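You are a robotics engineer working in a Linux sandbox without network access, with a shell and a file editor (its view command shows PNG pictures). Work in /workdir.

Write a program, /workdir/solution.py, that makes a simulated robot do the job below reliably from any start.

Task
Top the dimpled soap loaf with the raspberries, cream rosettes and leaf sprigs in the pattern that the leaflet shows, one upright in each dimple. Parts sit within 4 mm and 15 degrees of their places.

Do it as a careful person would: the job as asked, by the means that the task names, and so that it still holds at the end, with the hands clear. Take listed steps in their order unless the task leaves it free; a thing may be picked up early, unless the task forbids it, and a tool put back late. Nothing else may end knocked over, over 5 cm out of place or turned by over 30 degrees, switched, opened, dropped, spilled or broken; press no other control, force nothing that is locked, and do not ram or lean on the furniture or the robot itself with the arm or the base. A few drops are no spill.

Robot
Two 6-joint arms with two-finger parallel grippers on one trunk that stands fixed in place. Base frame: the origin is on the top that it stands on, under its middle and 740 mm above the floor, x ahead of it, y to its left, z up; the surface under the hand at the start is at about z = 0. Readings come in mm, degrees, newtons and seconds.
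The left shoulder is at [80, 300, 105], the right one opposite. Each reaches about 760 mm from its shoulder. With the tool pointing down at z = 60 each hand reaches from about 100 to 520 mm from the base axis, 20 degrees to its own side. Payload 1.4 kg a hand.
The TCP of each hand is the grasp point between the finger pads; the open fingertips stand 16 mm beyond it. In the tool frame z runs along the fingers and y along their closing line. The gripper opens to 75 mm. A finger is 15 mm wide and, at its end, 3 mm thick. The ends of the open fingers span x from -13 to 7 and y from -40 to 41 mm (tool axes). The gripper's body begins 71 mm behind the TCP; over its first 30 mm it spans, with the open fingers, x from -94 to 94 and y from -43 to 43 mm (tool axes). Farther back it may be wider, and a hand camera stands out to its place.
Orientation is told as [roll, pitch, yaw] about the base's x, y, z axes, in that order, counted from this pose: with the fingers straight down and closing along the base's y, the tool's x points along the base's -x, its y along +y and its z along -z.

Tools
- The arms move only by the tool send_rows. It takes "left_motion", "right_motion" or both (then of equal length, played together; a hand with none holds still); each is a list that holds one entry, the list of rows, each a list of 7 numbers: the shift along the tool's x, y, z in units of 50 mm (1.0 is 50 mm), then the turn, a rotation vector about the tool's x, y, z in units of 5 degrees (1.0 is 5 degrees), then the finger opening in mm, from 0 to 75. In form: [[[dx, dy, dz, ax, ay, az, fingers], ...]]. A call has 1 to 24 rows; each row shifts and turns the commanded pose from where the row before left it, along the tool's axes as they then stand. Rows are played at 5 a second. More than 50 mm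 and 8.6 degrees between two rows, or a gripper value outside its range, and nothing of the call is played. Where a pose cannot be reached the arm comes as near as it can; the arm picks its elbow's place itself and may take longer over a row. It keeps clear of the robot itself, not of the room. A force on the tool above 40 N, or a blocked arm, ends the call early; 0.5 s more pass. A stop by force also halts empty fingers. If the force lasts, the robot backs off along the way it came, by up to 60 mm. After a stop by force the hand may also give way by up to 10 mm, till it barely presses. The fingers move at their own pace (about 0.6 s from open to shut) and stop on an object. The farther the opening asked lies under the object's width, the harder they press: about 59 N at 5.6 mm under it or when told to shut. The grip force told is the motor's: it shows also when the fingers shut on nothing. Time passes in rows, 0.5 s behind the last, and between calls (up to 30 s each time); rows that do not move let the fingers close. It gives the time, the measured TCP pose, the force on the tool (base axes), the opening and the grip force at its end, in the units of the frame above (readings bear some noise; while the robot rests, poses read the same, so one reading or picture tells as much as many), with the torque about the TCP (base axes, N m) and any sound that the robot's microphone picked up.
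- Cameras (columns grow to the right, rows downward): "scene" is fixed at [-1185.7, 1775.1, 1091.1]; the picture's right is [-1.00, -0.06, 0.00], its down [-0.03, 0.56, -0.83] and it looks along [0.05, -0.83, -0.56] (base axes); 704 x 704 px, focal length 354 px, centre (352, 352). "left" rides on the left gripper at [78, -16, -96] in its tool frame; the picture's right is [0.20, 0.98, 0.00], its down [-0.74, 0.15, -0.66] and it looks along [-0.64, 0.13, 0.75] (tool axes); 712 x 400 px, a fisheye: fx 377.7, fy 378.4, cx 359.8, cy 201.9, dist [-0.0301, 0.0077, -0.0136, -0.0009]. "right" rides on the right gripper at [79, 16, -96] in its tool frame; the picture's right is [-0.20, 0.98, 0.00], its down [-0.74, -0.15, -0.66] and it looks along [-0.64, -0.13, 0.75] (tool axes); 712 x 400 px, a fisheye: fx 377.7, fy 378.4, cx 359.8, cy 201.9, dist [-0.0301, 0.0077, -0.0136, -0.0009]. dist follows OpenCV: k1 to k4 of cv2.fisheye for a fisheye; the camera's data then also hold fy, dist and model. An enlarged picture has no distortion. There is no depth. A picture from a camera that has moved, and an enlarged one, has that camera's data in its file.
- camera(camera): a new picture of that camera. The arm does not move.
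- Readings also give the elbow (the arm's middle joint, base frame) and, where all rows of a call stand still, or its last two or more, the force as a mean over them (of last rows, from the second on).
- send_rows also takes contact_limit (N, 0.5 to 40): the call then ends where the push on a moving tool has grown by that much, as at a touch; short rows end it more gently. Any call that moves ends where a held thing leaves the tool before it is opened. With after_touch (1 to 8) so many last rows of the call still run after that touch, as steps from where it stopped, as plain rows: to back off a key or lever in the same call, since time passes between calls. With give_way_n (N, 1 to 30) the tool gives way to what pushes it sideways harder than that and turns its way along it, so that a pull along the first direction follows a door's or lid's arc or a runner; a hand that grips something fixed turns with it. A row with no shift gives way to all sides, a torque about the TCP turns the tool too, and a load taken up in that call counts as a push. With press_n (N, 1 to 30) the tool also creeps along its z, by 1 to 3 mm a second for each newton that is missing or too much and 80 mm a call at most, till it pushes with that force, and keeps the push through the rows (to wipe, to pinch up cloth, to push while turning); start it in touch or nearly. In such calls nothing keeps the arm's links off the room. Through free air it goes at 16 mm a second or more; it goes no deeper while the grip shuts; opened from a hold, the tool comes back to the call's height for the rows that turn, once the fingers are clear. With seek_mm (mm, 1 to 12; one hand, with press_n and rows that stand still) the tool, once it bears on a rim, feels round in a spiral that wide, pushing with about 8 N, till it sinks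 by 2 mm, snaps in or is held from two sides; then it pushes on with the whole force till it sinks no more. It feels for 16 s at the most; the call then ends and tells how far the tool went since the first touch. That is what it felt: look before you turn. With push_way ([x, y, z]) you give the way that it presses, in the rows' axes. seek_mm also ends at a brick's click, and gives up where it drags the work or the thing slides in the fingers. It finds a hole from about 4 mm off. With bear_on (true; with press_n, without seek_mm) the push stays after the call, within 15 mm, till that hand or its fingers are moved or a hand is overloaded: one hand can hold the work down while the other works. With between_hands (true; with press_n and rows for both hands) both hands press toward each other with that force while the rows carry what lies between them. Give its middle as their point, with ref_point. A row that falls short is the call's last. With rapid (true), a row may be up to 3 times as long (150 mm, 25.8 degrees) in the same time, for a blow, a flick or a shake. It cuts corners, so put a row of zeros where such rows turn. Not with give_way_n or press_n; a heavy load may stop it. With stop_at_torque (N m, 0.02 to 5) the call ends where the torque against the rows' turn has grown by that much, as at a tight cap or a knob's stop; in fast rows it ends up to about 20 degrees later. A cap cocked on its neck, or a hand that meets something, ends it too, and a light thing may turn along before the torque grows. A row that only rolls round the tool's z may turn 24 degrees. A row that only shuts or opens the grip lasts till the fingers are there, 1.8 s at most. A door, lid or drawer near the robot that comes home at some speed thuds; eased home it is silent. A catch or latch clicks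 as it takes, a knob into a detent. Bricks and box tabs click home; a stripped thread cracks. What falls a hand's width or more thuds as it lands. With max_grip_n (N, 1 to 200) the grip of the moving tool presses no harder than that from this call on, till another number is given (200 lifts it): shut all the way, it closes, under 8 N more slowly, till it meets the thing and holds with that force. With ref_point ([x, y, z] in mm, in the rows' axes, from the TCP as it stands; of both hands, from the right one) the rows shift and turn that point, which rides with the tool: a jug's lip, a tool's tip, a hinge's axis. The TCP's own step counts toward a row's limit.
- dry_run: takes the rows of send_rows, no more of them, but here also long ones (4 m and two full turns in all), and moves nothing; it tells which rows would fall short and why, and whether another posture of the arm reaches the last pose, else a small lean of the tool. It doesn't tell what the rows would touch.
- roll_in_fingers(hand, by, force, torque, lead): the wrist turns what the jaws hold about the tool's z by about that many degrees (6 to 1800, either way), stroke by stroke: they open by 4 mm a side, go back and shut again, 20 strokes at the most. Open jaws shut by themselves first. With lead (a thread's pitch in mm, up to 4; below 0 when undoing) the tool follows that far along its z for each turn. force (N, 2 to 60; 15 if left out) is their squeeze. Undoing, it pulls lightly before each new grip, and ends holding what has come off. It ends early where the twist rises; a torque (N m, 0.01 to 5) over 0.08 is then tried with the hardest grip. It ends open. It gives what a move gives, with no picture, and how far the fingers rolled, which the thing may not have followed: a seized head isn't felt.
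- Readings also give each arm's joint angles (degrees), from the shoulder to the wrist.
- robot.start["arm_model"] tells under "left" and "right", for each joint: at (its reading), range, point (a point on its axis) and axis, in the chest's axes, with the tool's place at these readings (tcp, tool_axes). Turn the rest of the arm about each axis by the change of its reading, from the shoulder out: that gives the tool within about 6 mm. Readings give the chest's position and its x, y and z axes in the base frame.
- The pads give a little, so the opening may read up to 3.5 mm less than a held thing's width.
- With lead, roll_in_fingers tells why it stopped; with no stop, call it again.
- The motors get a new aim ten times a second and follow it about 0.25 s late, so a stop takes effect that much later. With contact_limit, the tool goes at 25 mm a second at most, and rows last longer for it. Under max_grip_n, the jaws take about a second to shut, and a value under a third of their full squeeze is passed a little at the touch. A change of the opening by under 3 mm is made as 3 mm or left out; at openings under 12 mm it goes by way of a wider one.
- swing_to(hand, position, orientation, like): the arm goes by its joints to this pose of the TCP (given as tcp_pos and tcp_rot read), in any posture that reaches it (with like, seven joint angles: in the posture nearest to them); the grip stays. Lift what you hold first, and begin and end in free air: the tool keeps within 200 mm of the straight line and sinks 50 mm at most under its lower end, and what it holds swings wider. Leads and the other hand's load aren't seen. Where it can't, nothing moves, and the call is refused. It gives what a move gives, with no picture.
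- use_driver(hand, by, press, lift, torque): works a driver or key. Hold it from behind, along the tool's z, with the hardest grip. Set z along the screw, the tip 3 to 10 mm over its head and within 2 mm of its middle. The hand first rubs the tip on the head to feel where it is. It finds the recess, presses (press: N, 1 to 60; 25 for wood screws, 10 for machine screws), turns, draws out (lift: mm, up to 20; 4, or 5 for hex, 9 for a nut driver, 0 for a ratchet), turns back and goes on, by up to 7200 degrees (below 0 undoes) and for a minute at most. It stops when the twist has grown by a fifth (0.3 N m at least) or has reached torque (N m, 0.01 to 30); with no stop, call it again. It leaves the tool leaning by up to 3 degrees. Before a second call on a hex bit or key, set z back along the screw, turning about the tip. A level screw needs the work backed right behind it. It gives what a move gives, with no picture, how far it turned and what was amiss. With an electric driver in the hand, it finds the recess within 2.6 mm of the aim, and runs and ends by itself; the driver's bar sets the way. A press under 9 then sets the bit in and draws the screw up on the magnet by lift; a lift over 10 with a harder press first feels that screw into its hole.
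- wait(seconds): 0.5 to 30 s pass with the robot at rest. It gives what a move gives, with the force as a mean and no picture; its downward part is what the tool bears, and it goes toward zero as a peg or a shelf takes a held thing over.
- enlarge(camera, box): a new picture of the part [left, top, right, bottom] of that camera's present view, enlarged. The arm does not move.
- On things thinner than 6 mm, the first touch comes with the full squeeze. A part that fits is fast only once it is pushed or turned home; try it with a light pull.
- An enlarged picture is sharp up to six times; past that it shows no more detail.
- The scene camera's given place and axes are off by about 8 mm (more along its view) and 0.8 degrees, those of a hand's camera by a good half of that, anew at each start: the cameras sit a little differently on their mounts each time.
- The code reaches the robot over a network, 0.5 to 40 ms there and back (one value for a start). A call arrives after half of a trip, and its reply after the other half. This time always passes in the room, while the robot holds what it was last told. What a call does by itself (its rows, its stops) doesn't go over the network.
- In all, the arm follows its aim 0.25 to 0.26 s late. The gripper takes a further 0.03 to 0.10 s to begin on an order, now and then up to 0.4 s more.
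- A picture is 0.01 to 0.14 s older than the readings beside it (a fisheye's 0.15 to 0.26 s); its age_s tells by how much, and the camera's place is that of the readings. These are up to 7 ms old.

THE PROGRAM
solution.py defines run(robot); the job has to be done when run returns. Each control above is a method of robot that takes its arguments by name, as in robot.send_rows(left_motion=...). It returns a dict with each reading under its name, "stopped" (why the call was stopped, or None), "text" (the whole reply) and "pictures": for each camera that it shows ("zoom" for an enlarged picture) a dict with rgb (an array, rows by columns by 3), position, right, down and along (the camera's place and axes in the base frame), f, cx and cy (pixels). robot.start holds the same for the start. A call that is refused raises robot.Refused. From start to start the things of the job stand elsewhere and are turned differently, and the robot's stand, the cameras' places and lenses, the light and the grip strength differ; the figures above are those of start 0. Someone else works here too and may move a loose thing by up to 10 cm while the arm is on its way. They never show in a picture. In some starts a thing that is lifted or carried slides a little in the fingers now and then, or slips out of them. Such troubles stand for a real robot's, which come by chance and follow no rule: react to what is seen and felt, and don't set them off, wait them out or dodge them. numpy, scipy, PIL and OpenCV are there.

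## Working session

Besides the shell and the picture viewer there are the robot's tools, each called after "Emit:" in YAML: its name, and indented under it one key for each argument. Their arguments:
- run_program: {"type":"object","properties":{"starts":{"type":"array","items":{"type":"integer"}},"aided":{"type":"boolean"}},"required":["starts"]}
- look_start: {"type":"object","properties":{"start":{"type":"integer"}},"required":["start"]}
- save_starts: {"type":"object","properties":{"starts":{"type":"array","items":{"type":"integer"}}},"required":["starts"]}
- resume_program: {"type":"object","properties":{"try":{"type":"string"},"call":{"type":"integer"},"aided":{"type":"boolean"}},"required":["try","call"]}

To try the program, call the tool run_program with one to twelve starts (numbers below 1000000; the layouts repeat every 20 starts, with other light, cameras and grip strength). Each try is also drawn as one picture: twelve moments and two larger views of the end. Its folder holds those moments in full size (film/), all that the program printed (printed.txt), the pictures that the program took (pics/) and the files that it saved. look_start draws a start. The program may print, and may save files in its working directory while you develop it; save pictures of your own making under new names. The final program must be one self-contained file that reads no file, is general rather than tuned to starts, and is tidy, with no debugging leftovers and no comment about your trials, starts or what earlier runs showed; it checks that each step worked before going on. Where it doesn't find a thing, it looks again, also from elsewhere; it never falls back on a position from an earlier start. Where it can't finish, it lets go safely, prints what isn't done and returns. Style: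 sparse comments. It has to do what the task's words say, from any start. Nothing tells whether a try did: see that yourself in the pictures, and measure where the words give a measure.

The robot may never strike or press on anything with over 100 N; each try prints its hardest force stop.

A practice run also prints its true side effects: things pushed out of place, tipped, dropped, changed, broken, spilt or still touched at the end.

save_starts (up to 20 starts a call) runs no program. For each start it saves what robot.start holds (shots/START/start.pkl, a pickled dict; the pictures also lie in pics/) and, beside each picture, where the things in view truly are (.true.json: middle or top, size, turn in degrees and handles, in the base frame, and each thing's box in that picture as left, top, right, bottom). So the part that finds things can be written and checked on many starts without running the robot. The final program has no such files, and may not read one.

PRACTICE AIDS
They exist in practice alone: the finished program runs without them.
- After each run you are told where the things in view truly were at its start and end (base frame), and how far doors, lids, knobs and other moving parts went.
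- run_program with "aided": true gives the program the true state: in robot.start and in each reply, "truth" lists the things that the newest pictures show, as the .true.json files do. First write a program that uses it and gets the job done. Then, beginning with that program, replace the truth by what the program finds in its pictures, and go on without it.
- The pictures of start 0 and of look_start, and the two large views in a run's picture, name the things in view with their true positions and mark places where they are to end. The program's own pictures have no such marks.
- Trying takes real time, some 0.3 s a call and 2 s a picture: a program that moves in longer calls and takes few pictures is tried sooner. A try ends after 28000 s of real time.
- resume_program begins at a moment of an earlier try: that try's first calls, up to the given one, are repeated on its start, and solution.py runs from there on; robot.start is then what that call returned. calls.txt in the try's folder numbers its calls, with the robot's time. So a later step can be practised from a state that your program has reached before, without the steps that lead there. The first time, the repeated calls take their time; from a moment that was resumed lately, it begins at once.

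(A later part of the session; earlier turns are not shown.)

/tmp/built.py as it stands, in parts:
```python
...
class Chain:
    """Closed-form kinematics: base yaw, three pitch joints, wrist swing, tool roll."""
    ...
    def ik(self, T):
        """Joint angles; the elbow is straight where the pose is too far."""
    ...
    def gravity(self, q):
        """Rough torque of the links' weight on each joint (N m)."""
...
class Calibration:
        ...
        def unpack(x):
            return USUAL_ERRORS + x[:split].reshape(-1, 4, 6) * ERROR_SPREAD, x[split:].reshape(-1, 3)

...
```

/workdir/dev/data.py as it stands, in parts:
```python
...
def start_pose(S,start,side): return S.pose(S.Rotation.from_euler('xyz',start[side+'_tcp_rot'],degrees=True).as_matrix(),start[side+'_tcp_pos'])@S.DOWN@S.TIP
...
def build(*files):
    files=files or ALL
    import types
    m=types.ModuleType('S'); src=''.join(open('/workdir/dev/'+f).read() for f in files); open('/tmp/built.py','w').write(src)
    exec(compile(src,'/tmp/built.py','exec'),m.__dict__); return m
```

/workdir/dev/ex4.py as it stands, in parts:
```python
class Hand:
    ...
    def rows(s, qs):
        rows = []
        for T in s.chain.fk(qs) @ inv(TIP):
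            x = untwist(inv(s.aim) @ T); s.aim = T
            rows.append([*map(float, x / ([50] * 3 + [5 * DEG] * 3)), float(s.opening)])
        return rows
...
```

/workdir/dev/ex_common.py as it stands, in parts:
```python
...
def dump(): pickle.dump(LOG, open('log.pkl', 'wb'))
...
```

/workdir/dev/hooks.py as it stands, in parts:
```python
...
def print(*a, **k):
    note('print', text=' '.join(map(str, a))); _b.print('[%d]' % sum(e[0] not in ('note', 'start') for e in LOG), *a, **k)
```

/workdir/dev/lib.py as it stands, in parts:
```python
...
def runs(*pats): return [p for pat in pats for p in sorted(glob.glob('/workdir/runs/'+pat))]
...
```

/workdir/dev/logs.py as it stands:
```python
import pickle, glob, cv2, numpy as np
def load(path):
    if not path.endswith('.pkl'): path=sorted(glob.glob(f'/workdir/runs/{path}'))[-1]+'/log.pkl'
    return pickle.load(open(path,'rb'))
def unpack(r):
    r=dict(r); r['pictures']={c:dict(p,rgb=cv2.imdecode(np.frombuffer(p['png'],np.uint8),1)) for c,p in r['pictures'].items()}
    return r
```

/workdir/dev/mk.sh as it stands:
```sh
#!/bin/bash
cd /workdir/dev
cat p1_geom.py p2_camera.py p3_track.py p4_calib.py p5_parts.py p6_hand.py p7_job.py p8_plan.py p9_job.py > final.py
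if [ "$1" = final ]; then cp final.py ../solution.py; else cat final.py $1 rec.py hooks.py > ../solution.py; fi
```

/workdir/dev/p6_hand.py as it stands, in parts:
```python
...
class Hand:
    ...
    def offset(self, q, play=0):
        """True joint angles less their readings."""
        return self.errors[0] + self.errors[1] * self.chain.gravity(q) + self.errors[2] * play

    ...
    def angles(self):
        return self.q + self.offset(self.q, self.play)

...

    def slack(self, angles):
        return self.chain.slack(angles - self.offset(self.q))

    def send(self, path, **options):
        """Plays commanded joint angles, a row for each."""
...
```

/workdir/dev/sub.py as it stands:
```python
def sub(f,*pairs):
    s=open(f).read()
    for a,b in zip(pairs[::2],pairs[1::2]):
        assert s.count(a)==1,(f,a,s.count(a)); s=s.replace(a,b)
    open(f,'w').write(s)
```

```bash
cd /workdir/dev; cat > a8.py <<'EOF'
from lib import *
import sys,re
S=build()
for run,calls in (('021_start86',(659,668,669,670,677)),('018_start33',(632,633,634,642))):
    L=load('../runs/'+run+'/log.pkl'); n=0; start=unpack(L[0][2]); C=S.Chain(start,'left')
    print(np.array(start['arm_model']['left']['range']).T, start['arm_model']['left']['at'])
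    for t,kw,r in L:
        if t not in('note','start'): n+=1
        if t not in('note','start') and n in calls:
            q=C.ik(start_pose(S,r,'left'))/S.DEG
            print(n,q,r['left_joint angles'],r['left_ft_force'],r['left_moment'],r['left_tcp_pos'],r['left_tcp_rot'])
            if n==669: print(r['text'][-600:])
EOF
python a8.py 2>&1 | cut -c1-300
```

```text
[[-148.0  -88.0    0.0    2.0  -88.0    2.0 -118.0]
 [ 173.0  118.0    0.0  175.0   88.0  178.0  118.0]] [0.41, 25.49, 0.0, 78.12, 76.84, 89.65, 0.4]
659 [ 32.4 -23.7  99.8  84.8   2.3   6.8] [-32.3, -23.7, 0.0, 113.5, 71.1, 87.7, -6.8] [-0.7, -0.1, 0.1] [0.02, 0.02, 0.0] [226.7, 403.8, 166.1] [0.1, -19.3, 25.2]
668 [ 32.4 -23.8  99.8  84.8   2.3   6.8] [-32.3, -23.7, 0.0, 113.5, 71.1, 87.7, -6.8] [0.5, 0.0, -1.2] [0.02, 0.03, 0.03] [226.6, 403.7, 166.0] [0.1, -19.3, 25.2]
669 [-47.0  38.9  45.1  96.7  17.4 -61.5] [47.1, 39.0, 0.0, 58.7, 83.0, 72.6, 61.5] [-0.7, 0.9, -0.2] [-0.18, -0.2, -0.01] [278.2, -61.4, 116.3] [-7.9, 15.6, 13.5]
0.2, -0.01]
left_grip_width: 29.8
left_gripper_force: 0.0
left_joint angles: [47.1, 39.0, 0.0, 58.7, 83.0, 72.6, 61.5]
left_elbow: [187.0, 164.0, 310.2]
right_tcp_pos: [205.5, -399.6, 158.5]
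right_tcp_rot: [1.9, -15.0, -28.3]
right_ft_force: [0.4, 0.5, 0.7]
right_moment: [0.01, 0.04, -0.03]
right_grip_width: 26.9
right_gripper_force: 0.0
right_joint angles: [-36.2, -24.2, 0.0, 115.1, 74.5, 86.1, -7.6]
right_elbow: [-11.1, -248.0, 345.9]
left joints allow a turn about the tool's z of: [0.0, -50.0]
chest position: [0.2, -0.1, 105.0]
chest axes: [[1.0, 0.0, 0.0], [0.0, 1.0, 0.0], [0.0, 0.0, 1.0]]
670 [-46.9  39.3  44.5  96.7  17.6 -61.5] [46.9, 39.4, 0.0, 58.2, 83.0, 72.4, 61.4] [-4.5, 3.2, -3.3] [-0.26, -0.25, 0.01] [279.8, -62.7, 115.8] [-8.1, 15.7, 13.5]
677 [-46.5  36.9  45.7  96.9  18.5 -61.7] [46.5, 36.9, 0.0, 59.3, 83.2, 71.4, 61.7] [-4.3, 1.9, -2.6] [-0.21, -0.27, -0.01] [277.3, -58.9, 129.5] [-9.5, 16.0, 13.8]
[[-148.0  -88.0    0.0    2.0  -88.0    2.0 -118.0]
 [ 173.0  118.0    0.0  175.0   88.0  178.0  118.0]] [0.38, 25.62, 0.0, 76.14, 80.34, 89.64, 0.46]
632 [-49.2 -34.9 116.8  96.8   1.1  62.0] [49.3, -34.9, 0.0, 130.6, 83.0, 88.9, -61.9] [0.7, 0.5, 0.7] [-0.01, -0.02, -0.02] [154.4, 244.8, 115.3] [0.6, -1.6, -111.2]
633 [-69.5 -27.7 115.6 101.2  -8.7  67.6] [69.6, -27.7, 0.0, 129.4, 87.4, 98.6, -67.4] [0.6, 1.2, 0.1] [0.05, -0.02, -0.06] [154.6, 232.7, 121.3] [-5.2, 11.4, -138.3]
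634 [-79.1 -21.7 116.7 101.4 -12.3  57.0] [79.2, -21.7, 0.0, 130.5, 87.6, 102.3, -57.0] [0.6, 0.2, -0.4] [0.02, 0.01, -0.02] [146.5, 228.7, 115.6] [-7.6, 19.0, -139.2]
642 [-15.3 -15.6 110.6 101.7   6.4 -50.9] [15.4, -15.6, 0.0, 124.4, 87.9, 83.6, 50.9] [-0.3, 0.1, -0.2] [0.03, 0.04, -0.01] [148.3, 221.4, 119.7] [9.3, 15.3, 37.7]
```

```bash
cd /workdir/dev; cat k4.py | head -40; cat hooks.py; grep -n "USUAL_ERRORS" -A6 p4_calib.py | head -30
```

```text
"""a job in the state that was logged at a picture"""
from lib import *
def state(S,d,job=None,after=True):
    class R: pass
    R.start=d['start']; job=job or S.Job(R); sc=job.scene
    r=[r for k,r in d['after'] if k=='looked'][0]; s=r['scene']
    for m,T in zip([sc.loaf,sc.card]+sc.trays,[s['loaf'],s['card']]+s['trays']): m.T,m.lost=T,T is None
    sc.pattern=s['pattern']; sc.topped=set(s['topped']); sc.loose=[S.Part(k,T.copy()) for k,T in s['loose']]
    for h,(side,a) in zip(job.hands,d['others']):
        h.q=a-h.offset(a); h.sightings=20; h.held=None
    hand=job.hands[d['side']=='right']; hand.camera.mount=d['mount']; hand.camera.cast=d['cast']; hand.opening=d['w']
    p=d['pic'](); p.put(r['hand']); p.shows=[dict(loaf=sc.loaf,tray0=sc.trays[0],tray1=sc.trays[1])[n] for n in r['shows']]
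    return job,hand,p
if __name__=='__main__':
    import sys
    S=build(); job=None
    for d in looks(S,runs(sys.argv[1])[0]):
        if int(sys.argv[2])<=d['n']<=int(sys.argv[3]):
            job,hand,p=state(S,d,job); sc=job.scene; job.upset=np.zeros(3)
            robot=sc.robot_bodies(hand); others=[q.body() for q in sc.parts() if q.on_loaf]
            print(d['n'],job.missing(),[(k,X.round()) for k,X in S.spot_parts(p,p.free(robot+others),S.SOAP_Z) if sc.loaf.under(X)])
            n=len(sc.loose); job.note_parts(hand,p); print('   ',[(q.kind,q.middle) for q in sc.loose[n:]])


# ---- development only: what the job saw and did
import builtins as _b
REC = [None]
def _wrap(owner, name, after):
    old = owner[name] if isinstance(owner, dict) else getattr(owner, name)
    def new(*a, **k):
        r = old(*a, **k); after(r, *a, **k); return r
    if isinstance(owner, dict): owner[name] = new
    else: setattr(owner, name, new)
def _enter(owner, name, before):
    old = getattr(owner, name)
    def new(*a, **k):
        before(*a, **k); return old(*a, **k)
    setattr(owner, name, new)
def _stack():
    import sys; f = sys._getframe(); out = []
    while f:
        n = f.f_code.co_name
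        if n not in ('new', '_stack', '<lambda>', 'run', 'work', '<module>') and n[0] != '_' and f.f_globals is globals(): out.append(n)
        f = f.f_back
    return '<'.join(out)
JOB = [None]
def _scene():
    s = JOB[0].scene
    return dict(loaf=s.loaf.T, card=s.card.T, trays=[t.T for t in s.trays], topped={i: s.pattern[i] for i in s.topped}, pattern=s.pattern, loose=[(p.kind, p.T) for p in s.loose], stands=len(JOB[0].calibration.stands))
def _looked(p, hand):
    p.index = len(LOG) - 1
    note('look', side=hand.side, pose=p.hand, q=hand.q, play=hand.play, w=hand.width, mount=hand.camera.mount, cast=hand.camera.cast.copy(), errors=hand.errors,
         held=None if hand.held is None else (hand.held.kind, hand.held.T), scene=_scene(), where=_stack(), others=[(h.side, h.angles) for h in JOB[0].hands])
def _name(m):
    s = JOB[0].scene
    return 'loaf' if m is s.loaf else 'card' if m is s.card else 'tray%d' % s.trays.index(m)
def _added(ok, c, h, p, m, T, info, new=False):
    note('add', ok=ok, name=_name(m), new=new, misfit=c.misfit, T=m.T, fit=T, info=info, hand=p.hand, model=h.chain.fk(h.angles) @ twist(h.errors[3]), sighting=c.sightings[-1][1:] if ok else None)
    if new and ok and len(c.stands) > len(c.landmarks): print('new stand', _name(m), stand_of(m.T).round(1))
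_enter(Job, 'work', lambda j: JOB.__setitem__(0, j))
_wrap(Hand, 'look', _looked)
_wrap(Calibration, 'add', _added)
_wrap(Watcher, 'look', lambda p, j, h, *a, **k: note('looked', hand=p.hand, shows=[_name(m) for m in p.shows], scene=_scene()))
_wrap(Hand, 'move', lambda r, h, *g, **k: note('move', side=h.side, goal=g[-1], pose=h.pose, q=h.q, cmd=h.command, bias=h.bias.copy(), where=_stack()))
_wrap(Hand, 'grip', lambda r, h, w: note('grip', side=h.side, to=w, w=h.width, pose=h.pose, where=_stack()))
_wrap(globals(), 'fit_part', lambda r, v, kind, guess, *a, **k: not v or 'note_parts' in _stack() or 'examine' in _stack() or note('part', pic=v[0][0].index, kind=kind, guess=guess, eye=v[0][0].eye, T=r and r.T, share=r and r.share(), n=r and len(r.found), where=_stack()))
_enter(Job, 'pick', lambda j, h, part, g, grip: note('pick', side=h.side, kind=part.kind, T=part.T.copy(), grasp=g, grip=grip))
_enter(Watcher, 'examine', lambda j, part: note('examine', kind=part.kind, T=part.T.copy()))
_wrap(Watcher, 'examine', lambda r, j, part: note('examined', kind=part.kind, T=part.T.copy(), kept=part in j.scene.loose))
_wrap(Watcher, 'forget', lambda r, j, part: note('forgot', kind=part.kind, T=part.T.copy(), where=_stack()))
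_wrap(Job, 'misfit', lambda r, j, P, part: note('misfit', dimple=part.dimple, value=r, loaf=j.scene.loaf.T, kind=part.kind, pics=[(p.index, p.hand) for p in P]))
_enter(Job, 'inspect', lambda j, d: note('inspect', dimples=list(d)))
_enter(Job, 'unseat', lambda j, part: print('unseat', part.dimple, 'RWL'[part.kind], 'suspect' * part.suspect))
_enter(Job, 'place', lambda j, h, d, *a: note('place', side=h.side, kind=h.held.kind, dimple=d, grip=h.held.T))
_wrap(Job, 'carry', lambda r, j, h, g: note('carried', goal=r[0], site=j.site(r[0])))
_wrap(Job, 'lower', lambda r, j, h, G, *a: note('lowered', ok=r, G=G, lean=a[0], pose=h.pose, held=h.held.T))
def print(*a, **k):
    note('print', text=' '.join(map(str, a))); _b.print('[%d]' % sum(e[0] not in ('note', 'start') for e in LOG), *a, **k)
6:USUAL_ERRORS = np.array([[0, 0, 0, 0, 0, 0], [0, 0.08, 0.15, 0.5, 0.5, 0], [-0.15, 0, 0, 0, -0.1, -0.07], [0] * 6]) * DEG
7-ERROR_SPREAD = np.array([[1, 1, 1, 2, 1.5, 3.5], [0.01, 0.05, 0.1, 0.3, 0.5, 0.01], [0.08, 0.05, 0.05, 0.05, 0.08, 0.08],
8-                         [0.3 / DEG] * 3 + [0.5] * 3]) * DEG
9-SLOP = np.r_[[0.4] * 3, [0.2 * DEG] * 3]
10-
11-Sighting = namedtuple("Sighting", "hand q torque play stand seen_from weight")
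12-
--
23:        split = len(hands) * USUAL_ERRORS.size
24-        groups = [[np.array(column) for column in zip(*(s[1:] for s in sightings if s.hand is hand))] for hand in hands]
25-
26-        def unpack(x):
27:            return USUAL_ERRORS + x[:split].reshape(-1, 4, 6) * ERROR_SPREAD, x[split:].reshape(-1, 3)
28-
29-        def misses(x):
30-            errors, stands = unpack(x)
31-            out = [x[:split]]
32-            for hand, e, group in zip(hands, errors, groups):
33-                if group:
--
39:        x = np.r_[np.ravel([(hand.errors - USUAL_ERRORS) / ERROR_SPREAD for hand in hands]), np.ravel(stands)]
40-        for _ in range(2):
41-            r = misses(x)
42-            J = np.transpose([(misses(x + d) - r) / 1e-5 for d in np.eye(len(x)) * 1e-5])
43-            x = x - np.linalg.solve(J.T @ J + 1e-6 * np.eye(len(x)), J.T @ r)
44-        return *unpack(x), np.sum(misses(x) ** 2)
45-
```

```bash
cd /workdir/dev; cat > a9.py <<'EOF'
"""true wrist-pitch angle (reading + calibrated offset) against shortfall"""
from lib import *
import sys,re,pickle
S=build(); rows=[]; offs=[]
for path in runs('01[6-9]*','02*'):
    if not os.path.exists(path+'/log.pkl'): continue
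    L=load(path+'/log.pkl'); start=unpack(L[0][2]); C={s:S.Chain(start,s) for s in('left','right')}
    E={}; n=0; mv=[]
    for t,kw,r in L:
        if t not in('note','start'): n+=1
        if t=='note' and kw=='look': E[r['side']]=r['errors']
        if t=='note' and kw=='move': mv.append((n,r['side'],r['q'],r['cmd']))
    for s in E: offs.append((path[-11:],s[0],E[s][0]/S.DEG,E[s][1,3]/S.DEG))
    for n,s,q,cmd in mv:
        if s in E:
            o=(E[s][0]+E[s][1]*C[s].gravity(q))
            rows.append((path[-11:],n,s[0],q[3]/S.DEG,cmd[3]/S.DEG,o[3]/S.DEG))
    del L
pickle.dump((rows,offs),open('/tmp/a9.pkl','wb'))
O=np.array([o[2] for o in offs]); print('offset mean',O.mean(0),'sd',O.std(0),'max',O.max(0),'min',O.min(0))
print([o for o in offs if '021_start86' in o[0]])
R=np.array([r[3:] for r in rows]); want=R[:,1]+R[:,2]; short=R[:,1]-R[:,0]
for lo in range(92,110,1):
    m=(want>=lo)&(want<lo+1)
    if m.any(): print(lo,m.sum(),'short mean %.2f max %.2f'%(short[m].mean(),short[m].max()),'true max %.1f'%(R[m,0]+R[m,2]).max())
EOF
head -30 lib.py | grep -n "def \|note" ; grep -n "def note" -A3 rec.py; timeout 550 python a9.py 2>&1 | cut -c1-300
```

```text
5:def looks(S, path):
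10:        if t not in('note','start'): n+=1
14:        if t=='note' and kw=='look':
16:            def pic(d=d):
21:        elif t=='note' and out: out[-1]['after'].append((kw,r))
25:def runs(*pats): return [p for pat in pats for p in sorted(glob.glob('/workdir/runs/'+pat))]
26:def draw(rgb,pic,X,col=(0,255,255)):
6:def note(tag, **kw): LOG.append(('note', tag, kw))
7-class Recorder:
8-    def __init__(s, robot):
9-        s._r = robot; s.start = robot.start; s.Refused = robot.Refused; s.n = 0; s.truth = robot.start.get('truth')
offset mean [-0.6 -0.4 -0.2  0.0 -0.1 -0.3] sd [ 1.1  0.5  0.6  2.1  1.1  2.1] max [ 2.2  1.0  1.2  4.4  2.0  4.9] min [-3.1 -1.4 -2.0 -4.5 -2.4 -5.3]
[('021_start86', 'l', array([ 1.4, -0.6,  0.5,  4.0,  0.1,  1.0]), np.float64(0.7556491223424288)), ('021_start86', 'r', array([ 2.2, -0.1,  0.0,  0.6,  1.6, -1.4]), np.float64(0.4543825352073375))]
92 885 short mean 0.09 max 1.52 true max 94.2
93 804 short mean 0.08 max 2.06 true max 95.5
94 652 short mean 0.10 max 1.49 true max 96.3
95 387 short mean 0.12 max 2.39 true max 97.1
96 255 short mean 0.13 max 1.54 true max 97.9
97 247 short mean 0.12 max 1.67 true max 99.0
98 297 short mean 0.12 max 1.43 true max 100.1
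99 212 short mean 0.13 max 1.83 true max 100.9
100 116 short mean 0.15 max 1.54 true max 102.1
101 87 short mean 0.26 max 1.68 true max 102.8
102 43 short mean 0.31 max 1.60 true max 103.4
103 9 short mean 1.02 max 2.28 true max 104.1
105 1 short mean 3.19 max 3.19 true max 102.7
106 1 short mean 3.30 max 3.30 true max 102.9
```

```bash
cd /workdir/dev; cat rec.py; python - <<'EOF'
from sub import sub
sub('p6_hand.py','''    def slack(self, angles):
        return self.chain.slack(angles - self.offset(self.q))
''','''    def slack(self, angles):
        """The controller limits the readings, and the joints' stops limit the true angles."""
        return np.minimum(self.chain.slack(angles - self.offset(self.q)), self.chain.slack(angles) + 1)
''')
EOF
./mk.sh; grep -n "controller limits" ../solution.py
```

```text
# ---- development only: records every call
import pickle as _pk, time as _time, traceback as _tb
LOG = []
def note(tag, **kw): LOG.append(('note', tag, kw))
class Recorder:
    def __init__(s, robot):
        s._r = robot; s.start = robot.start; s.Refused = robot.Refused; s.n = 0; s.truth = robot.start.get('truth')
        LOG.append(('start', {}, s._pack(robot.start)))
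    def _pack(s, r):
        d = {k: v for k, v in r.items() if k != 'pictures'}; d['pictures'] = {}
        for c, p in r.get('pictures', {}).items():
            p = dict(p); p['png'] = cv2.imencode('.png', p.pop('rgb'), [cv2.IMWRITE_PNG_COMPRESSION, 1])[1].tobytes(); d['pictures'][c] = p
        return d
    def __getattr__(s, name):
        def call(**kw):
            r = getattr(s._r, name)(**kw); s.n += 1
            if r.get('truth'): s.truth = r['truth']
            LOG.append((name, kw, s._pack(r)))
            return r
        return call
_run = run
def run(robot):
    t0 = _time.time()
    try: _run(Recorder(robot))
    except Exception: _tb.print_exc(file=__import__('sys').stdout)
    finally:
        _pk.dump(LOG, open('log.pkl', 'wb')); print('real %.0f s, cpu %.0f s, %d entries' % (_time.time() - t0, _time.process_time(), len(LOG)))
800:        """The controller limits the readings, and the joints' stops limit the true angles."""
```

```bash
cd /workdir/dev; cat p2_camera.py p3_track.py
```

```text
# ---------------------------------------------------------------- cameras

# Cross sections of a finger: z, then x from, x to and y of its inner face and of its outer face.
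FINGER = np.array([[0, -5.7, 5.9, 0, -3, 6.35, 2.76],
                   [-26.7, -28, 6.6, 0.5, -7, 6.2, 7.55],
                   [-68, -66.3, 7.8, 3.6, -14, 6.7, 24.4],
                   [-91, -84, 8, 0, -40, 8, 30]])


def finger_corners(opening, heights=FINGER[:, 0]):
    """Both fingers' corners, indexed by finger, height, corner."""
    S = np.transpose([np.interp(-np.asarray(heights), -FINGER[:, 0], column) for column in FINGER.T])
    V = S[:, [[1, 3, 0], [2, 3, 0], [5, 6, 0], [4, 6, 0]]] + (0, opening / 2, 0)
    return np.stack([V, V * (1, -1, 1)])


class Camera:
    """A hand's fisheye: its lens, its place on the hand and its colour cast."""

    def __init__(self, data, hand_pose):
        self.focal = np.array([data["f"], data["fy"]])
        self.centre = np.array([data["cx"], data["cy"]]) - 0.5
        self.lens = np.r_[data["dist"][::-1], 1]
        self.shape = data["rgb"].shape[:2]
        axes = Rotation.from_matrix(np.c_[data["right"], data["down"], data["along"]])
        self.mount = inv(hand_pose) @ pose(axes.as_matrix(), data["position"])
        self.cast = np.zeros(3, np.float32)

    def project(self, X):
        r = norm(X[..., :2]) + 1e-9
        angle = np.arctan2(r, X[..., 2])
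        reach = np.where(angle < 1.25, angle * np.polyval(self.lens, angle ** 2), angle)
        return self.centre + self.focal * X[..., :2] * (reach / r)[..., None]

    def rays(self, uv):
        xy = (np.asarray(uv, float) - self.centre) / self.focal
        angle = r = norm(xy)[..., None] + 1e-9
        for _ in range(8):
            angle = np.minimum(r / np.polyval(self.lens, angle ** 2), 1.25)
        return np.concatenate([xy / r * np.sin(angle), np.cos(angle)], -1)

    def paint(self, mask, X):
        """Fills the outline of the convex body with corners X (camera axes)."""
        if len(X) < 9:
            X = np.concatenate([X * (1 - t) + X[:, None] * t for t in (0.12, 0.25, 0.37, 0.5)]).reshape(-1, 3)
        X = X[unit(X)[:, 2] > 0.2]
        if len(X):
            cv2.fillConvexPoly(mask, cv2.convexHull(np.round(self.project(X)).astype(np.int32)), 1)

    def blind(self, opening):
        """The pixels that show only the hand itself or lie at the picture's border."""
        mask = cv2.circle(np.ones(self.shape, np.uint8), tuple(self.centre.astype(int)), 396, 0, -1)
        bodies = [V[k:k + 2].reshape(-1, 3) for V in finger_corners(opening) for k in range(3)]
        for V in bodies + [grid((-45, 12), (-50, 50), (-76, -96))]:
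            self.paint(mask, apply(inv(self.mount), V))
        mask[[0, -1]] = mask[:, [0, -1]] = 1
        return mask


def sample(image, uv):
    flat_uv = np.float32(uv).reshape(-1, uv.shape[-2], 2)
    values = cv2.remap(image, flat_uv, None, cv2.INTER_LINEAR, borderMode=cv2.BORDER_CONSTANT)
    return values.reshape(uv.shape[:-1] + image.shape[2:])


# Weights on a picture's tones: log red, green and blue, and roughness.
RED, YELLOW, PINK = np.float32([[1, -1, 0, 0], [0, 1, -1, 0], [1, -1.35, 0.35, 0]])
GREEN, LIGHT, ROUGH = np.float32([[0, 1, 0, 0], [1 / 3, 1 / 3, 1 / 3, 0], [0, 0, 0, 1]])


def roughness(light):
    """From 0 on smooth ground to 1 on things that are full of edges."""
    edges = np.clip(np.hypot(*np.gradient(cv2.GaussianBlur(light, (0, 0), 0.7))) / 0.04 - 0.4, 0, 1)
    wide, wider = (cv2.getStructuringElement(cv2.MORPH_ELLIPSE, (n, n)) for n in (13, 17))
    return cv2.erode(cv2.dilate(edges, wide), wider)


class Picture:
    def __init__(self, camera, rgb, opening, hand_pose):
        self.camera, self.opening = camera, opening
        colour = np.log(cv2.GaussianBlur(np.float32(rgb), (0, 0), 0.7) + 6) - camera.cast
        self.tone = np.dstack([colour, roughness(colour.mean(2))])
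        self.blind = camera.blind(opening)
        self.put(hand_pose)

    def put(self, hand_pose):
        self.hand, self.eye = hand_pose, hand_pose @ self.camera.mount
        self.view = inv(self.eye)

    def project(self, X):
        return self.camera.project(apply(self.view, X))

    def hit(self, uv, z):
        """Where the pixels' rays meet the height z."""
        rays = self.camera.rays(uv) @ self.eye[:3, :3].T
        return self.eye[:3, 3] + rays * (self.eye[2, 3] - z) / np.maximum(-rays[..., 2:], 1e-3)

    def free(self, bodies=()):
        """Each pixel's distance from what the hand and these convex bodies hide."""
        mask = self.blind.copy()
        for X in bodies:
            self.camera.paint(mask, apply(self.view, X))
        return cv2.distanceTransform(1 - mask, cv2.DIST_L2, 3)


# ---------------------------------------------------------------- fitting outlines to pictures

Outline = namedtuple("Outline", "points along inward mix blur group")


class Fit(namedtuple("Fit", "T information group found closeness")):
    def share(self, which=Ellipsis, least=25):
        """How much of the visible outline was met, counting it as no fewer than so many points."""
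        return self.found[which].sum() / max(least, len(self.found[which]))

    def score(self):
        return self.closeness.sum() / max(25, len(self.closeness))


def find_edges(picture, free, T, outline, window):
    """Looks across each visible outline point for the step of its colour mix."""
    uv = picture.project(apply(T, outline.points))
    along = unit(picture.project(apply(T, outline.points + outline.along)) - uv)
    normal = along[:, ::-1] * (1, -1)
    scale = ((picture.project(apply(T, outline.points + outline.inward)) - uv) * normal).sum(1)
    normal, scale = normal * np.sign(scale)[:, None], np.abs(scale)
    seen = np.flatnonzero((sample(free, uv) > 4) & (scale > 0.35) & (scale < 30))
    if len(seen) == 0:
        return seen, uv[seen], normal[seen], scale[seen], scale[seen]
    uv, along, normal = uv[seen], along[seen], normal[seen]
    reach = np.clip(window * scale[seen], 1.5, 45)[:, None]
    step = 0.5 * max(1, window / 3)
    offsets = step * np.arange(-int(reach.max() / step) - 8, int(reach.max() / step) + 9)
    lines = uv[:, None] + offsets[:, None] * normal[:, None]
    tones = sum(sample(picture.tone, lines + k * along[:, None]) for k in (-1.5, 0, 1.5)) / 3
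    slope = ndimage.gaussian_filter1d((tones @ outline.mix[seen, :, None])[..., 0], 2, order=1) * 5
    peak = (slope >= np.roll(slope, 1, 1)) & (slope >= np.roll(slope, -1, 1))
    merit = slope * np.exp(-0.5 * (offsets / reach) ** 2) * (peak & (np.abs(offsets) <= reach) & (sample(free, lines) > 3))
    rows, best = np.arange(len(seen)), np.clip(merit.argmax(1), 1, len(offsets) - 2)
    a, b, c = (slope[rows, best + k] for k in (-1, 0, 1))
    at = offsets[best] + step * np.clip(0.5 * (a - c) / (a - 2 * b + c - 1e-9), -1, 1)
    at -= outline.blur[seen]
    weight = np.clip(b, 0, 1) * (merit[rows, best] > 0.15)
    return seen, uv + at[:, None] * normal, normal, weight, reach[:, 0]


def fit_outline(views, start, pivot, spread, windows):
    """Moves a model from its starting pose till its outline lies on the edges in the pictures.

    views: (picture, free, outline_for(pose, window)); spread: the expected error about the pivot's axes.
    """
    x, prior = np.zeros(6), np.diag(1 / np.square(spread))
    rest = inv(pivot) @ start

    def misses(x):
        T = pivot @ twist(x) @ rest
        return np.concatenate([((p.project(apply(T, X)) - uv) * n).sum(1) for p, X, uv, n in edges])

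    for window in windows:
        T, edges, extras = pivot @ twist(x) @ rest, [], []
        for picture, free, outline_for in views:
            outline = outline_for(T, window)
            seen, uv, normal, weight, reach = find_edges(picture, free, T, outline, window)
            edges.append((picture, outline.points[seen], uv, normal))
            extras.append((weight, np.maximum(reach / 3, 0.8), outline.group[seen]))
        weight, tolerance, group = map(np.concatenate, zip(*extras))
        for _ in range(3):
            r = misses(x)
            J = np.transpose([(misses(x + d) - r) / 1e-4 for d in np.eye(6) * 1e-4])
            WJ = J.T * weight / (1 + (r / tolerance) ** 2) ** 2 / tolerance ** 2 / 2
            x = x - np.linalg.solve(WJ @ J + prior, WJ @ r + prior @ x)
    r = np.abs(misses(x)) / tolerance
    return Fit(pivot @ twist(x) @ rest, WJ @ J, group, (r < 1.8) & (weight > 0.25), weight / (1 + r * r))


def silhouette(V, eye, spacing):
    """Points, tangents and inward ways along the outline of the convex body with corners V."""
    ahead = unit(V.mean(0) - eye)
    across = unit(np.cross(ahead, (0.3, 0.9, 0.1)))
    xy = (V - eye) @ np.c_[across, np.cross(ahead, across)] / ((V - eye) @ ahead)[:, None]
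    ring = V[cv2.convexHull(np.float32(xy * 100), returnPoints=False)[:, 0]]
    ring = np.r_[ring, ring[:1]]
    run = np.r_[0, np.cumsum(norm(np.diff(ring, axis=0)))]
    at = np.arange(spacing / 2, run[-1], spacing)
    points = np.transpose([np.interp(at, run, column) for column in ring.T])
    along = unit(np.diff(ring, axis=0))[np.searchsorted(run, at) - 1]
    return points, along, unit(np.cross(points - eye, along))


def finger_outline(picture, T, window):
    pieces, eye = [], (inv(T) @ picture.eye)[:3, 3]
    for V in finger_corners(picture.opening):
        for k, spacing in enumerate((1.2, 4)):
            points, along, inward = silhouette(V[k:k + 2].reshape(-1, 3), eye, spacing)
            keep = (np.abs(along[:, 2]) > 0.1) | (points[:, 2] > -1)
            pieces.append((points[keep], along[keep], inward[keep]))
    points, along, inward = map(np.concatenate, zip(*pieces))
    return Outline(points, along, inward, np.tile(-3 * LIGHT, (len(points), 1)), np.full(len(points), 0.7), np.zeros(len(points), int))


def fit_fingers(pictures):
    """Where the fingers truly stand in the frame that the camera's given place refers to."""
    views = []
    for picture in pictures:
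        picture.put(np.eye(4))
        free = np.pad(np.full(np.subtract(picture.camera.shape, 12), 9, np.float32), 6)
        views.append((picture, free, partial(finger_outline, picture)))
    spread = np.r_[5, 4, 7, [0.2 * DEG] * 3]
    return fit_outline(views, np.eye(4), pictures[0].eye, spread, (11, 8, 6, 4, 2.5, 1.5, 1, 0.7))


# ---------------------------------------------------------------- the loaf and the trays

SOAP_Z, RIM_Z, DIMPLE_DEPTH = 77.0, 81.7, 4.0
DIMPLE_EDGE = circle(24) * 13.1 - 1.4 * UP
INNER, OUTER = np.array([157.2, 45.1]), np.array([166.0, 54.4])
DIMPLES = np.array([(42 * (i - (n - 1) / 2), y, SOAP_Z) for y, n in ((27, 6), (0, 7), (-27, 6)) for i in range(n)])
STARS = grid((-145, 145), (-33, 33), [SOAP_Z])
TRAY_Z, TRAY_RIM_Z = 4.0, 10.0
ENDS, SIDES, HOLLOWS = 0, 1, 2


def rectangle(half, eye, heights, mix, blurs, sense=1):
    """Outline points round a rectangle; heights and blurs are those of its far and its near edges."""
    for axis, sign in product((0, 1), (-1, 1)):
        near, way, along = int(sign * eye[axis] > half[axis]), sign * np.eye(3)[axis], np.eye(3)[1 - axis]
        for t in np.linspace(7 - half[1 - axis], half[1 - axis] - 7, int(half[1 - axis] / 2.6)):
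            yield way * half[axis] + t * along + heights[near] * UP, along, -sense * way, mix, blurs[near], axis


def guess_rectangles(picture, free, likeness, half, z):
    """Likely stands of a rectangle at height z whose pixels have a likeness of 1, amid others of -1."""
    cell = 4
    xs, ys = np.arange(-100, 760, cell), np.arange(-600, 600, cell)
    uv = picture.project(grid(xs, ys, [z])).reshape(len(xs), len(ys), 2)
    plan = np.float32(np.clip(sample(likeness, uv), -1, 1) * (sample(free, uv) > 3))
    offsets = np.arange(-50, 51) * cell
    best, best_yaw = np.full(plan.shape, -1.0), np.zeros(plan.shape)
    for yaw in np.arange(0, 180, 3) * DEG:
        out = (np.abs(apply(turn(2, -yaw), grid(offsets, offsets, [0]))[:, :2]) - half).max(1)
        kernel = np.float32(out < -3) - 0.7 * ((out > 3) & (out < 24))
        score = cv2.filter2D(plan, -1, kernel.reshape(101, 101) / np.sum(out < -3), borderType=cv2.BORDER_CONSTANT)
        best_yaw[score > best] = yaw
        best = np.maximum(best, score)
    peaks = np.argwhere((best == ndimage.maximum_filter(best, 31)) & (best > 0.35))
    return [flat((xs[i], ys[j], best_yaw[i, j])) for i, j in sorted(peaks, key=lambda p: -best[tuple(p)])[:3]]


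class Landmark:
    """A thing of known outline on the table: its pose T once it is found, and where a glimpse of it was caught."""

    T, stand, lost, glimpse = None, None, True, None

    def fit(self, picture, free, guess, doubt):
        """The outline fitted near a guess that may be off by doubt, or None if the thing isn't there."""
        windows = [window for window in (14, 10, 8, 6, 4, 3, 2.5, 2) if window <= 2 * doubt]
        spread = np.repeat((doubt, min(0.004 * doubt, 0.06)), 3)
        fit = fit_outline([(picture, free, partial(self.outline, picture))], guess, picture.hand, spread, windows)
        level = fit.T[2, 2] > np.cos(10 * DEG) and abs(fit.T[2, 3]) < 45
        return fit if level and self.matches(fit, doubt < 10) else None

    def body(self):
        return apply(self.T, grid(*np.outer(self.half + 1, (-1, 1)), (0, self.top)))

    def under(self, X):
        return self.T is not None and np.all(np.abs(apply(inv(self.T), X)[:2]) < self.half)

    def nearest_turn(self, guess):
        """Of the poses that look like the guess, the one that is turned least from the last known."""
        if self.T is None:
            return guess
        step = np.pi / 2 if self.half[0] == self.half[1] else np.pi
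        return guess @ turn(2, step * np.round((stand_of(self.T) - stand_of(guess))[2] / step))


class Loaf(Landmark):
    half, top = OUTER, RIM_Z

    def outline(self, picture, T, window):
        eye = (inv(T) @ picture.eye)[:3, 3]
        pieces = [*rectangle(INNER, eye, (SOAP_Z, RIM_Z), 3 * (YELLOW - PINK), (0.85, 0.85), -1),
                  *rectangle(OUTER, eye, (RIM_Z, 0), 3 * YELLOW, (0.55, 1.0))]
        if window < 7:
            mix = 12 * PINK if window > 2.5 else 6 * (PINK - GREEN)
            for (i, centre), (edge, way) in product(enumerate(DIMPLES), zip(DIMPLE_EDGE, circle(24))):
                pieces.append((centre + edge, way[[1, 0, 2]] * (1, -1, 1), -way, mix, 0.55, HOLLOWS + i))
        return Outline(*map(np.array, zip(*pieces)))

    def matches(self, fit, known):
        hollows = fit.group >= HOLLOWS
        if known:
            least = 0.45 if fit.share(hollows, 100) > 0.75 else 0.6
            return fit.share(~hollows, 50) > least and (hollows.sum() < 40 or fit.share(hollows) > 0.45)
        framed = fit.share(fit.group == ENDS, 22) > 0.55 and fit.share(fit.group == SIDES) > 0.65
        return framed and (fit.share(hollows, 60) > 0.55 or fit.share(~hollows, 200) > 0.85)

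    def guesses(self, picture, free):
        pink = picture.tone @ PINK
        return guess_rectangles(picture, free, np.minimum(pink - 0.15, 0.75 - pink) * 15, INNER, SOAP_Z)


class Tray(Landmark):
    top = TRAY_RIM_Z

    def __init__(self, half, colour):
        self.half, self.colour = np.array(half, float), np.float32(colour)

    def outline(self, picture, T, window):
        pieces = rectangle(self.half, (inv(T) @ picture.eye)[:3, 3], (TRAY_RIM_Z - 0.15, 4.3), -5 * YELLOW, (0.25, 0.25))
        return Outline(*map(np.array, zip(*pieces)))

    def matches(self, fit, known):
        least = (12, 45) if known else (45, 100)
        return min(fit.share(fit.group == ENDS, least[0]), fit.share(fit.group == SIDES, least[0]), fit.share(least=least[1])) > 0.7

    def likeness(self, tone):
        return 0.1 - norm(tone @ np.c_[RED, YELLOW] - self.colour)

    def guesses(self, picture, free):
        return guess_rectangles(picture, free, 25 * self.likeness(picture.tone), self.half, TRAY_RIM_Z)

    def bears(self, picture, free, X):
        """Whether the ground round a part with its middle at X has this tray's colour."""
        uv = picture.project(X + 16 * circle(16) - 10 * UP)
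        tones = sample(picture.tone, uv)[sample(free, uv) > 1]
        return len(tones) > 5 and self.likeness(np.median(tones, 0)) > 0
```

```bash
cd /workdir/dev; cat p4_calib.py p5_parts.py
```

```text
# ---------------------------------------------------------------- where the hands truly are

# Rows: joint offsets, sag per N m, backlash, and what is left at the fingertips.
USUAL_ERRORS = np.array([[0, 0, 0, 0, 0, 0], [0, 0.08, 0.15, 0.5, 0.5, 0], [-0.15, 0, 0, 0, -0.1, -0.07], [0] * 6]) * DEG
ERROR_SPREAD = np.array([[1, 1, 1, 2, 1.5, 3.5], [0.01, 0.05, 0.1, 0.3, 0.5, 0.01], [0.08, 0.05, 0.05, 0.05, 0.08, 0.08],
                         [0.3 / DEG] * 3 + [0.5] * 3]) * DEG
SLOP = np.r_[[0.4] * 3, [0.2 * DEG] * 3]

Sighting = namedtuple("Sighting", "hand q torque play stand seen_from weight")


class Calibration:
    """The arms' errors and the landmarks' stands (x, y, yaw) that best explain all sightings."""

    def __init__(self, hands):
        self.hands, self.landmarks = hands, set()
        self.sightings, self.stands, self.misfit = [], np.zeros((0, 3)), 0

    def solve(self, sightings, stands):
        hands = self.hands
        split = len(hands) * USUAL_ERRORS.size
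        groups = [[np.array(column) for column in zip(*(s[1:] for s in sightings if s.hand is hand))] for hand in hands]

        def unpack(x):
            return USUAL_ERRORS + x[:split].reshape(-1, 4, 6) * ERROR_SPREAD, x[split:].reshape(-1, 3)

        def misses(x):
            errors, stands = unpack(x)
            out = [x[:split]]
            for hand, e, group in zip(hands, errors, groups):
                if group:
                    q, torque, play, stand, seen_from, weight = group
                    T = hand.chain.fk(q + e[0] + e[1] * torque + e[2] * play) @ twist(e[3])
                    out.append((weight @ untwist(inv(flat(stands[stand]) @ seen_from) @ T)[..., None]).ravel())
            return np.concatenate(out)

        x = np.r_[np.ravel([(hand.errors - USUAL_ERRORS) / ERROR_SPREAD for hand in hands]), np.ravel(stands)]
        for _ in range(2):
            r = misses(x)
            J = np.transpose([(misses(x + d) - r) / 1e-5 for d in np.eye(len(x)) * 1e-5])
            x = x - np.linalg.solve(J.T @ J + 1e-6 * np.eye(len(x)), J.T @ r)
        return *unpack(x), np.sum(misses(x) ** 2)

    def add(self, hand, picture, landmark, T, information, new=False):
        """Takes in a sighting at the landmark's last stand or at a new one, unless it doesn't agree.

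        The hand's pose and the picture's are then set by this sighting.
        """
        stands = np.r_[self.stands, [stand_of(T)]] if new else self.stands
        stand = len(self.stands) if new else landmark.stand
        scatter = 4 * inv(information + np.diag(np.repeat((30.0, 0.1), 3) ** -2)) + np.diag(SLOP ** 2)
        sighting = Sighting(hand, hand.q, hand.chain.gravity(hand.q), hand.play, stand,
                            inv(T) @ picture.hand, np.linalg.cholesky(inv(scatter)).T)
        errors, stands, misfit = self.solve(self.sightings + [sighting], stands)
        if misfit > self.misfit + 90:
            return False
        self.sightings.append(sighting)
        self.stands, self.misfit = stands, misfit
        landmark.stand, landmark.lost, landmark.glimpse = stand, False, None
        self.landmarks.add(landmark)
        for known in self.landmarks:
            known.T = flat(stands[known.stand])
        for h, e in zip(self.hands, errors):
            h.errors, h.tip = e, twist(e[3])
        gap = untwist(inv(hand.pose) @ landmark.T @ sighting.seen_from)
        doubt = np.diag(np.repeat((2.0, 0.01), 3) ** -2)
        hand.tip = hand.tip @ twist(np.linalg.solve(information + doubt, information @ gap))
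        hand.sightings += 1
        picture.put(hand.pose)
        return True


def white_balance(picture):
    """The camera's colour cast, told from the table."""
    red, yellow = picture.tone @ RED, picture.tone @ YELLOW
    table = (np.abs(red - 0.13) < 0.15) & (np.abs(yellow - 0.3) < 0.18) & (picture.tone[..., 1] > 4.3) & (picture.blind == 0)
    if table.sum() < 5000:
        return 0
    return np.float32([np.median(red[table]) - 0.12, 0, 0.26 - np.median(yellow[table])])


# ---------------------------------------------------------------- the toppings

RASPBERRY, ROSETTE, LEAF = range(3)
NAMES = "raspberry", "cream rosette", "leaf sprig"
# Radius against height, and how far a part's outline strays from that at its foot and at its top.
PROFILES = (np.array([[8.8, 0], [9.8, 1.2], [10.4, 7], [9.4, 12], [6.2, 16.2], [2.5, 18.8]]),
            np.array([[6.6, 0], [9.8, 1.7], [10.1, 4.6], [7, 17.5], [2, 20]]),
            np.array([[8.5, 0], [9.6, 2.1], [9.8, 14], [8.8, 22], [7.2, 24.3]]))
RAGGEDNESS = (0.9, 0.7), (0.9, 1.4), (0.55, 1.9)
SHAPES = [np.concatenate([circle(20) * r + z * UP for r, z in profile]) for profile in PROFILES]
HEIGHTS = 20, 21.5, 26


def likeness(tone):
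    """How far tones lie within the range of each kind's."""
    red, yellow, rough = tone @ RED, tone @ YELLOW, 0.2 * (tone @ ROUGH - 0.5)
    green = yellow - 0.6 * red - 0.275
    return np.array([np.min([rough, red - 0.6, 1.3 - red, 0.3 - yellow], 0),
                     np.min([rough, red + 0.1, 0.2 - red, yellow - red / 2 - 0.08, -green], 0),
                     np.min([rough, red + 0.22, 0.2 - red, green], 0)])


def core_tone(picture, free, T):
    """The colour in the middle of a part, if that is in sight."""
    uv = picture.project(apply(T, np.concatenate([5.5 * circle(9) + z * UP for z in (5, 9, 13)])))
    seen = sample(free, uv) > 1
    return np.median(sample(picture.tone, uv)[seen], 0) if seen.sum() > 8 else None


def could_be(kind, tone):
    return tone is not None and likeness(tone)[kind] > -0.06


def attitudes(X, floor, n):
    """The poses of a part with its middle over X: standing, then lying in n directions."""
    lying = shift(*X[:2], floor + 9.2) @ turn(2, np.arange(n) * 2 * np.pi / n) @ turn(1, 101 * DEG) @ shift(0, 0, -10)
    return [shift(*X[:2], floor), *lying]


def upright(T):
    return T[2, 2] > 0.9


def part_outline(picture, kind, tone, T, window):
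    basis = np.array([RED, YELLOW, 0.25 * LIGHT, 0.25 * ROUGH])
    points, along, inward = silhouette(SHAPES[kind], (inv(T) @ picture.eye)[:3, 3], 1.2)
    behind = sample(picture.tone, picture.project(apply(T, points - (window + 1) * inward)))
    contrast = (tone - behind) @ basis.T
    contrast[:, 3] = np.maximum(contrast[:, 3], 0) * (norm(contrast[:, :2]) < 0.2)
    mix = 2 * contrast / np.maximum(norm(contrast), 0.2)[:, None] ** 2 @ basis
    stray = np.interp(-inward[:, 2:], (-0.3, 0.3), RAGGEDNESS[kind]) ** (2.5 / window)
    return Outline(points, along, inward * stray, mix, np.zeros(len(points)), np.zeros(len(points), int))


def fit_part(views, kind, guess, play=(4, 4, 0.01), sway=1e-4, windows=(5, 4, 3, 2.5, 2.5)):
    """A part's outline fitted near a guess in these (picture, free) views, or None if none shows its colour there.

    play and sway: how far the guess may be off along each axis, and in tilt.
    """
    spread = np.r_[play, sway, sway, 1e-4 if upright(guess) else 0.15]
    tones = [core_tone(*view, guess) for view in views]
    views = [(picture, free, partial(part_outline, picture, kind, tone))
             for (picture, free), tone in zip(views, tones) if could_be(kind, tone)]
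    if views:
        return fit_outline(views, guess, shift(*apply(guess, 9 * UP)), spread, windows)
    return None


def centre_on(view, kind, X, floor):
    """Roughly the middle of the part that a view shows near X."""
    fit = fit_part([view], kind, shift(*X[:2], floor), (6, 6, 0.01), windows=(8, 6, 4))
    return X if fit is None else apply(fit.T, 10 * UP)


def best_fit(views, kind, guesses, play, penalties):
    """The closest of the fits from these guesses, or None."""
    fits = [fit_part(views, kind, guess, play) for guess in guesses]
    return fits[np.argmax(np.array([-1 if fit is None else fit.score() for fit in fits]) - penalties)]


def grain(picture, rings):
    """How much the brightness changes from point to point along these rings, at each place."""
    light = sample(picture.tone, picture.project(rings)) @ LIGHT
    return np.abs(light - np.roll(light, 1, 1)).mean(0)


def on_its_head(picture, kind, T):
    """Whether a sprig that seems to stand shows its smooth foot on top."""
    return kind == LEAF and grain(picture, apply(T, [r * circle(32) + 24 * UP for r in (4, 5.5)])).mean() < 0.035


def leafiness(picture, free, T):
    """Above 0 if a lying sprig is rougher at the end that is taken for its top; its outline is alike at both."""
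    eye = (inv(T) @ picture.eye)[:3, 3]
    points, _, inward = silhouette(SHAPES[LEAF], eye, 0.8)
    rings = apply(T, [points + depth * inward for depth in (2, 4)])
    steps, seen = grain(picture, rings) + 0.005, sample(free, picture.project(rings)).min(0) > 1
    end = inward[:, 2] / norm(unit(eye - 12 * UP)[:2])
    top, foot = steps[seen & (end < -0.75)], steps[seen & (end > 0.75)]
    return np.log(top.mean() / foot.mean()) if min(len(top), len(foot)) > 5 else 0


def spot_parts(picture, free, floor):
    """The kind and the middle of each patch that has a part's tones and size."""
    cell = 1.5
    xs, ys = (np.arange(c - 420, c + 420, cell) for c in picture.eye[:2, 3])
    X = grid(xs, ys, [floor + 10]).reshape(len(xs), len(ys), 3)
    uv = picture.project(X)
    seen = (sample(free, uv) > 1) & (unit(picture.eye[:3, 3] - X)[..., 2] > 0.5)
    plans = np.float32(np.clip(likeness(sample(picture.tone, uv)) / 0.06 + 0.5, 0, 1) * seen)
    r = norm(grid(np.arange(-14, 15), np.arange(-14, 15), [0])).reshape(29, 29) * cell
    disc, ring = r < 9, (r > 14) & (r < 20)
    scores = np.array([cv2.filter2D(plan, -1, disc / disc.sum() - ring / ring.sum()) for plan in plans])
    peaks = (scores == ndimage.maximum_filter(scores, (5, 13, 13))) & (scores > 0.6)
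    return [(int(kind), X[i, j]) for kind, i, j in np.argwhere(peaks)]


# ---------------------------------------------------------------- the leaflet

CARD_SCALE, CARD_SLOPE = 1.19, 63 * DEG
CARD_FIELD = turn(0, CARD_SLOPE) @ shift(0, 175, 0)
CARD = np.array([(x, y, z) for x in (-210, 210) for y, z in ((0, 0), (135, 265), (193, 0))], float)


def symbol(tone, field):
    if tone @ RED > 0.6:
        return RASPBERRY
    if tone @ RED < -0.25:
        return LEAF
    if abs(tone @ PINK) < 0.12 and (tone - field)[1] > 0.05:
        return ROSETTE
    return None


def read_leaflet(picture):
    """The card's stand and the kind shown for each dimple; if it is only partly seen, a point on it."""
    free = picture.free()
    pink = cv2.morphologyEx(np.uint8((picture.tone @ PINK > 0.13) & (picture.tone @ YELLOW < 0.3) & (free > 1)), cv2.MORPH_OPEN, np.ones((3, 3)))
    green = (picture.tone @ RED < -0.4) & (picture.tone @ YELLOW > 0.2)
    glimpse = None
    for contour in cv2.findContours(pink, cv2.RETR_EXTERNAL, cv2.CHAIN_APPROX_NONE)[0]:
        inside = cv2.fillConvexPoly(np.zeros_like(pink), cv2.convexHull(contour), 1) > 0
        if inside.sum() < 1500 or green[inside].mean() < 0.015:
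            continue
        rays = picture.camera.rays(contour[:, 0])
        facing = pose(Rotation.align_vectors([rays.mean(0)], [UP])[0].as_matrix())
        rays = apply(inv(facing), rays)
        glimpse = apply(picture.eye @ facing, UP * min(500, 378 * np.sqrt(30000 / inside.sum())))
        hull = cv2.convexHull(np.float32(rays[:, :2] / rays[:, 2:] * 1000))
        corners = cv2.approxPolyDP(hull, 0.02 * cv2.arcLength(hull, True), True)[:, 0] / 1000
        if len(corners) != 4:
            continue
        field = np.array([(-1, 1, 0), (1, 1, 0), (1, -1, 0), (-1, -1, 0)]) * np.r_[INNER, 0] * CARD_SCALE
        for k in range(4):
            ordered = np.roll(np.float64(corners), k, 0)
            _, rotation, place = cv2.solvePnP(field, ordered, np.eye(3), None, flags=cv2.SOLVEPNP_SQPNP)
            T = picture.eye @ facing @ twist(np.r_[place.ravel(), rotation.ravel()])
            if abs(np.arcsin(T[2, 1]) - CARD_SLOPE) > 15 * DEG or abs(T[2, 3] - CARD_FIELD[2, 3]) > 40:
                continue
            spots = picture.project(apply(T, (DIMPLES[:, None] * (1, 1, 0) + 3.5 * circle(8)) * CARD_SCALE))
            tones = np.median(sample(picture.tone, spots), 1)
            pattern = [symbol(tone, np.median(picture.tone[inside], 0)) for tone in tones]
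            if None not in pattern and sample(free, spots).min() > 0:
                def misses(x):
                    X = apply(inv(picture.eye @ facing) @ flat(x) @ CARD_FIELD, field)
                    return (X[:, :2] / X[:, 2:] - ordered).ravel()

                stand = flat(least_squares(misses, stand_of(T @ inv(CARD_FIELD))).x)
                return stand, pattern, T[:3, 3]
    return None, None, glimpse
```

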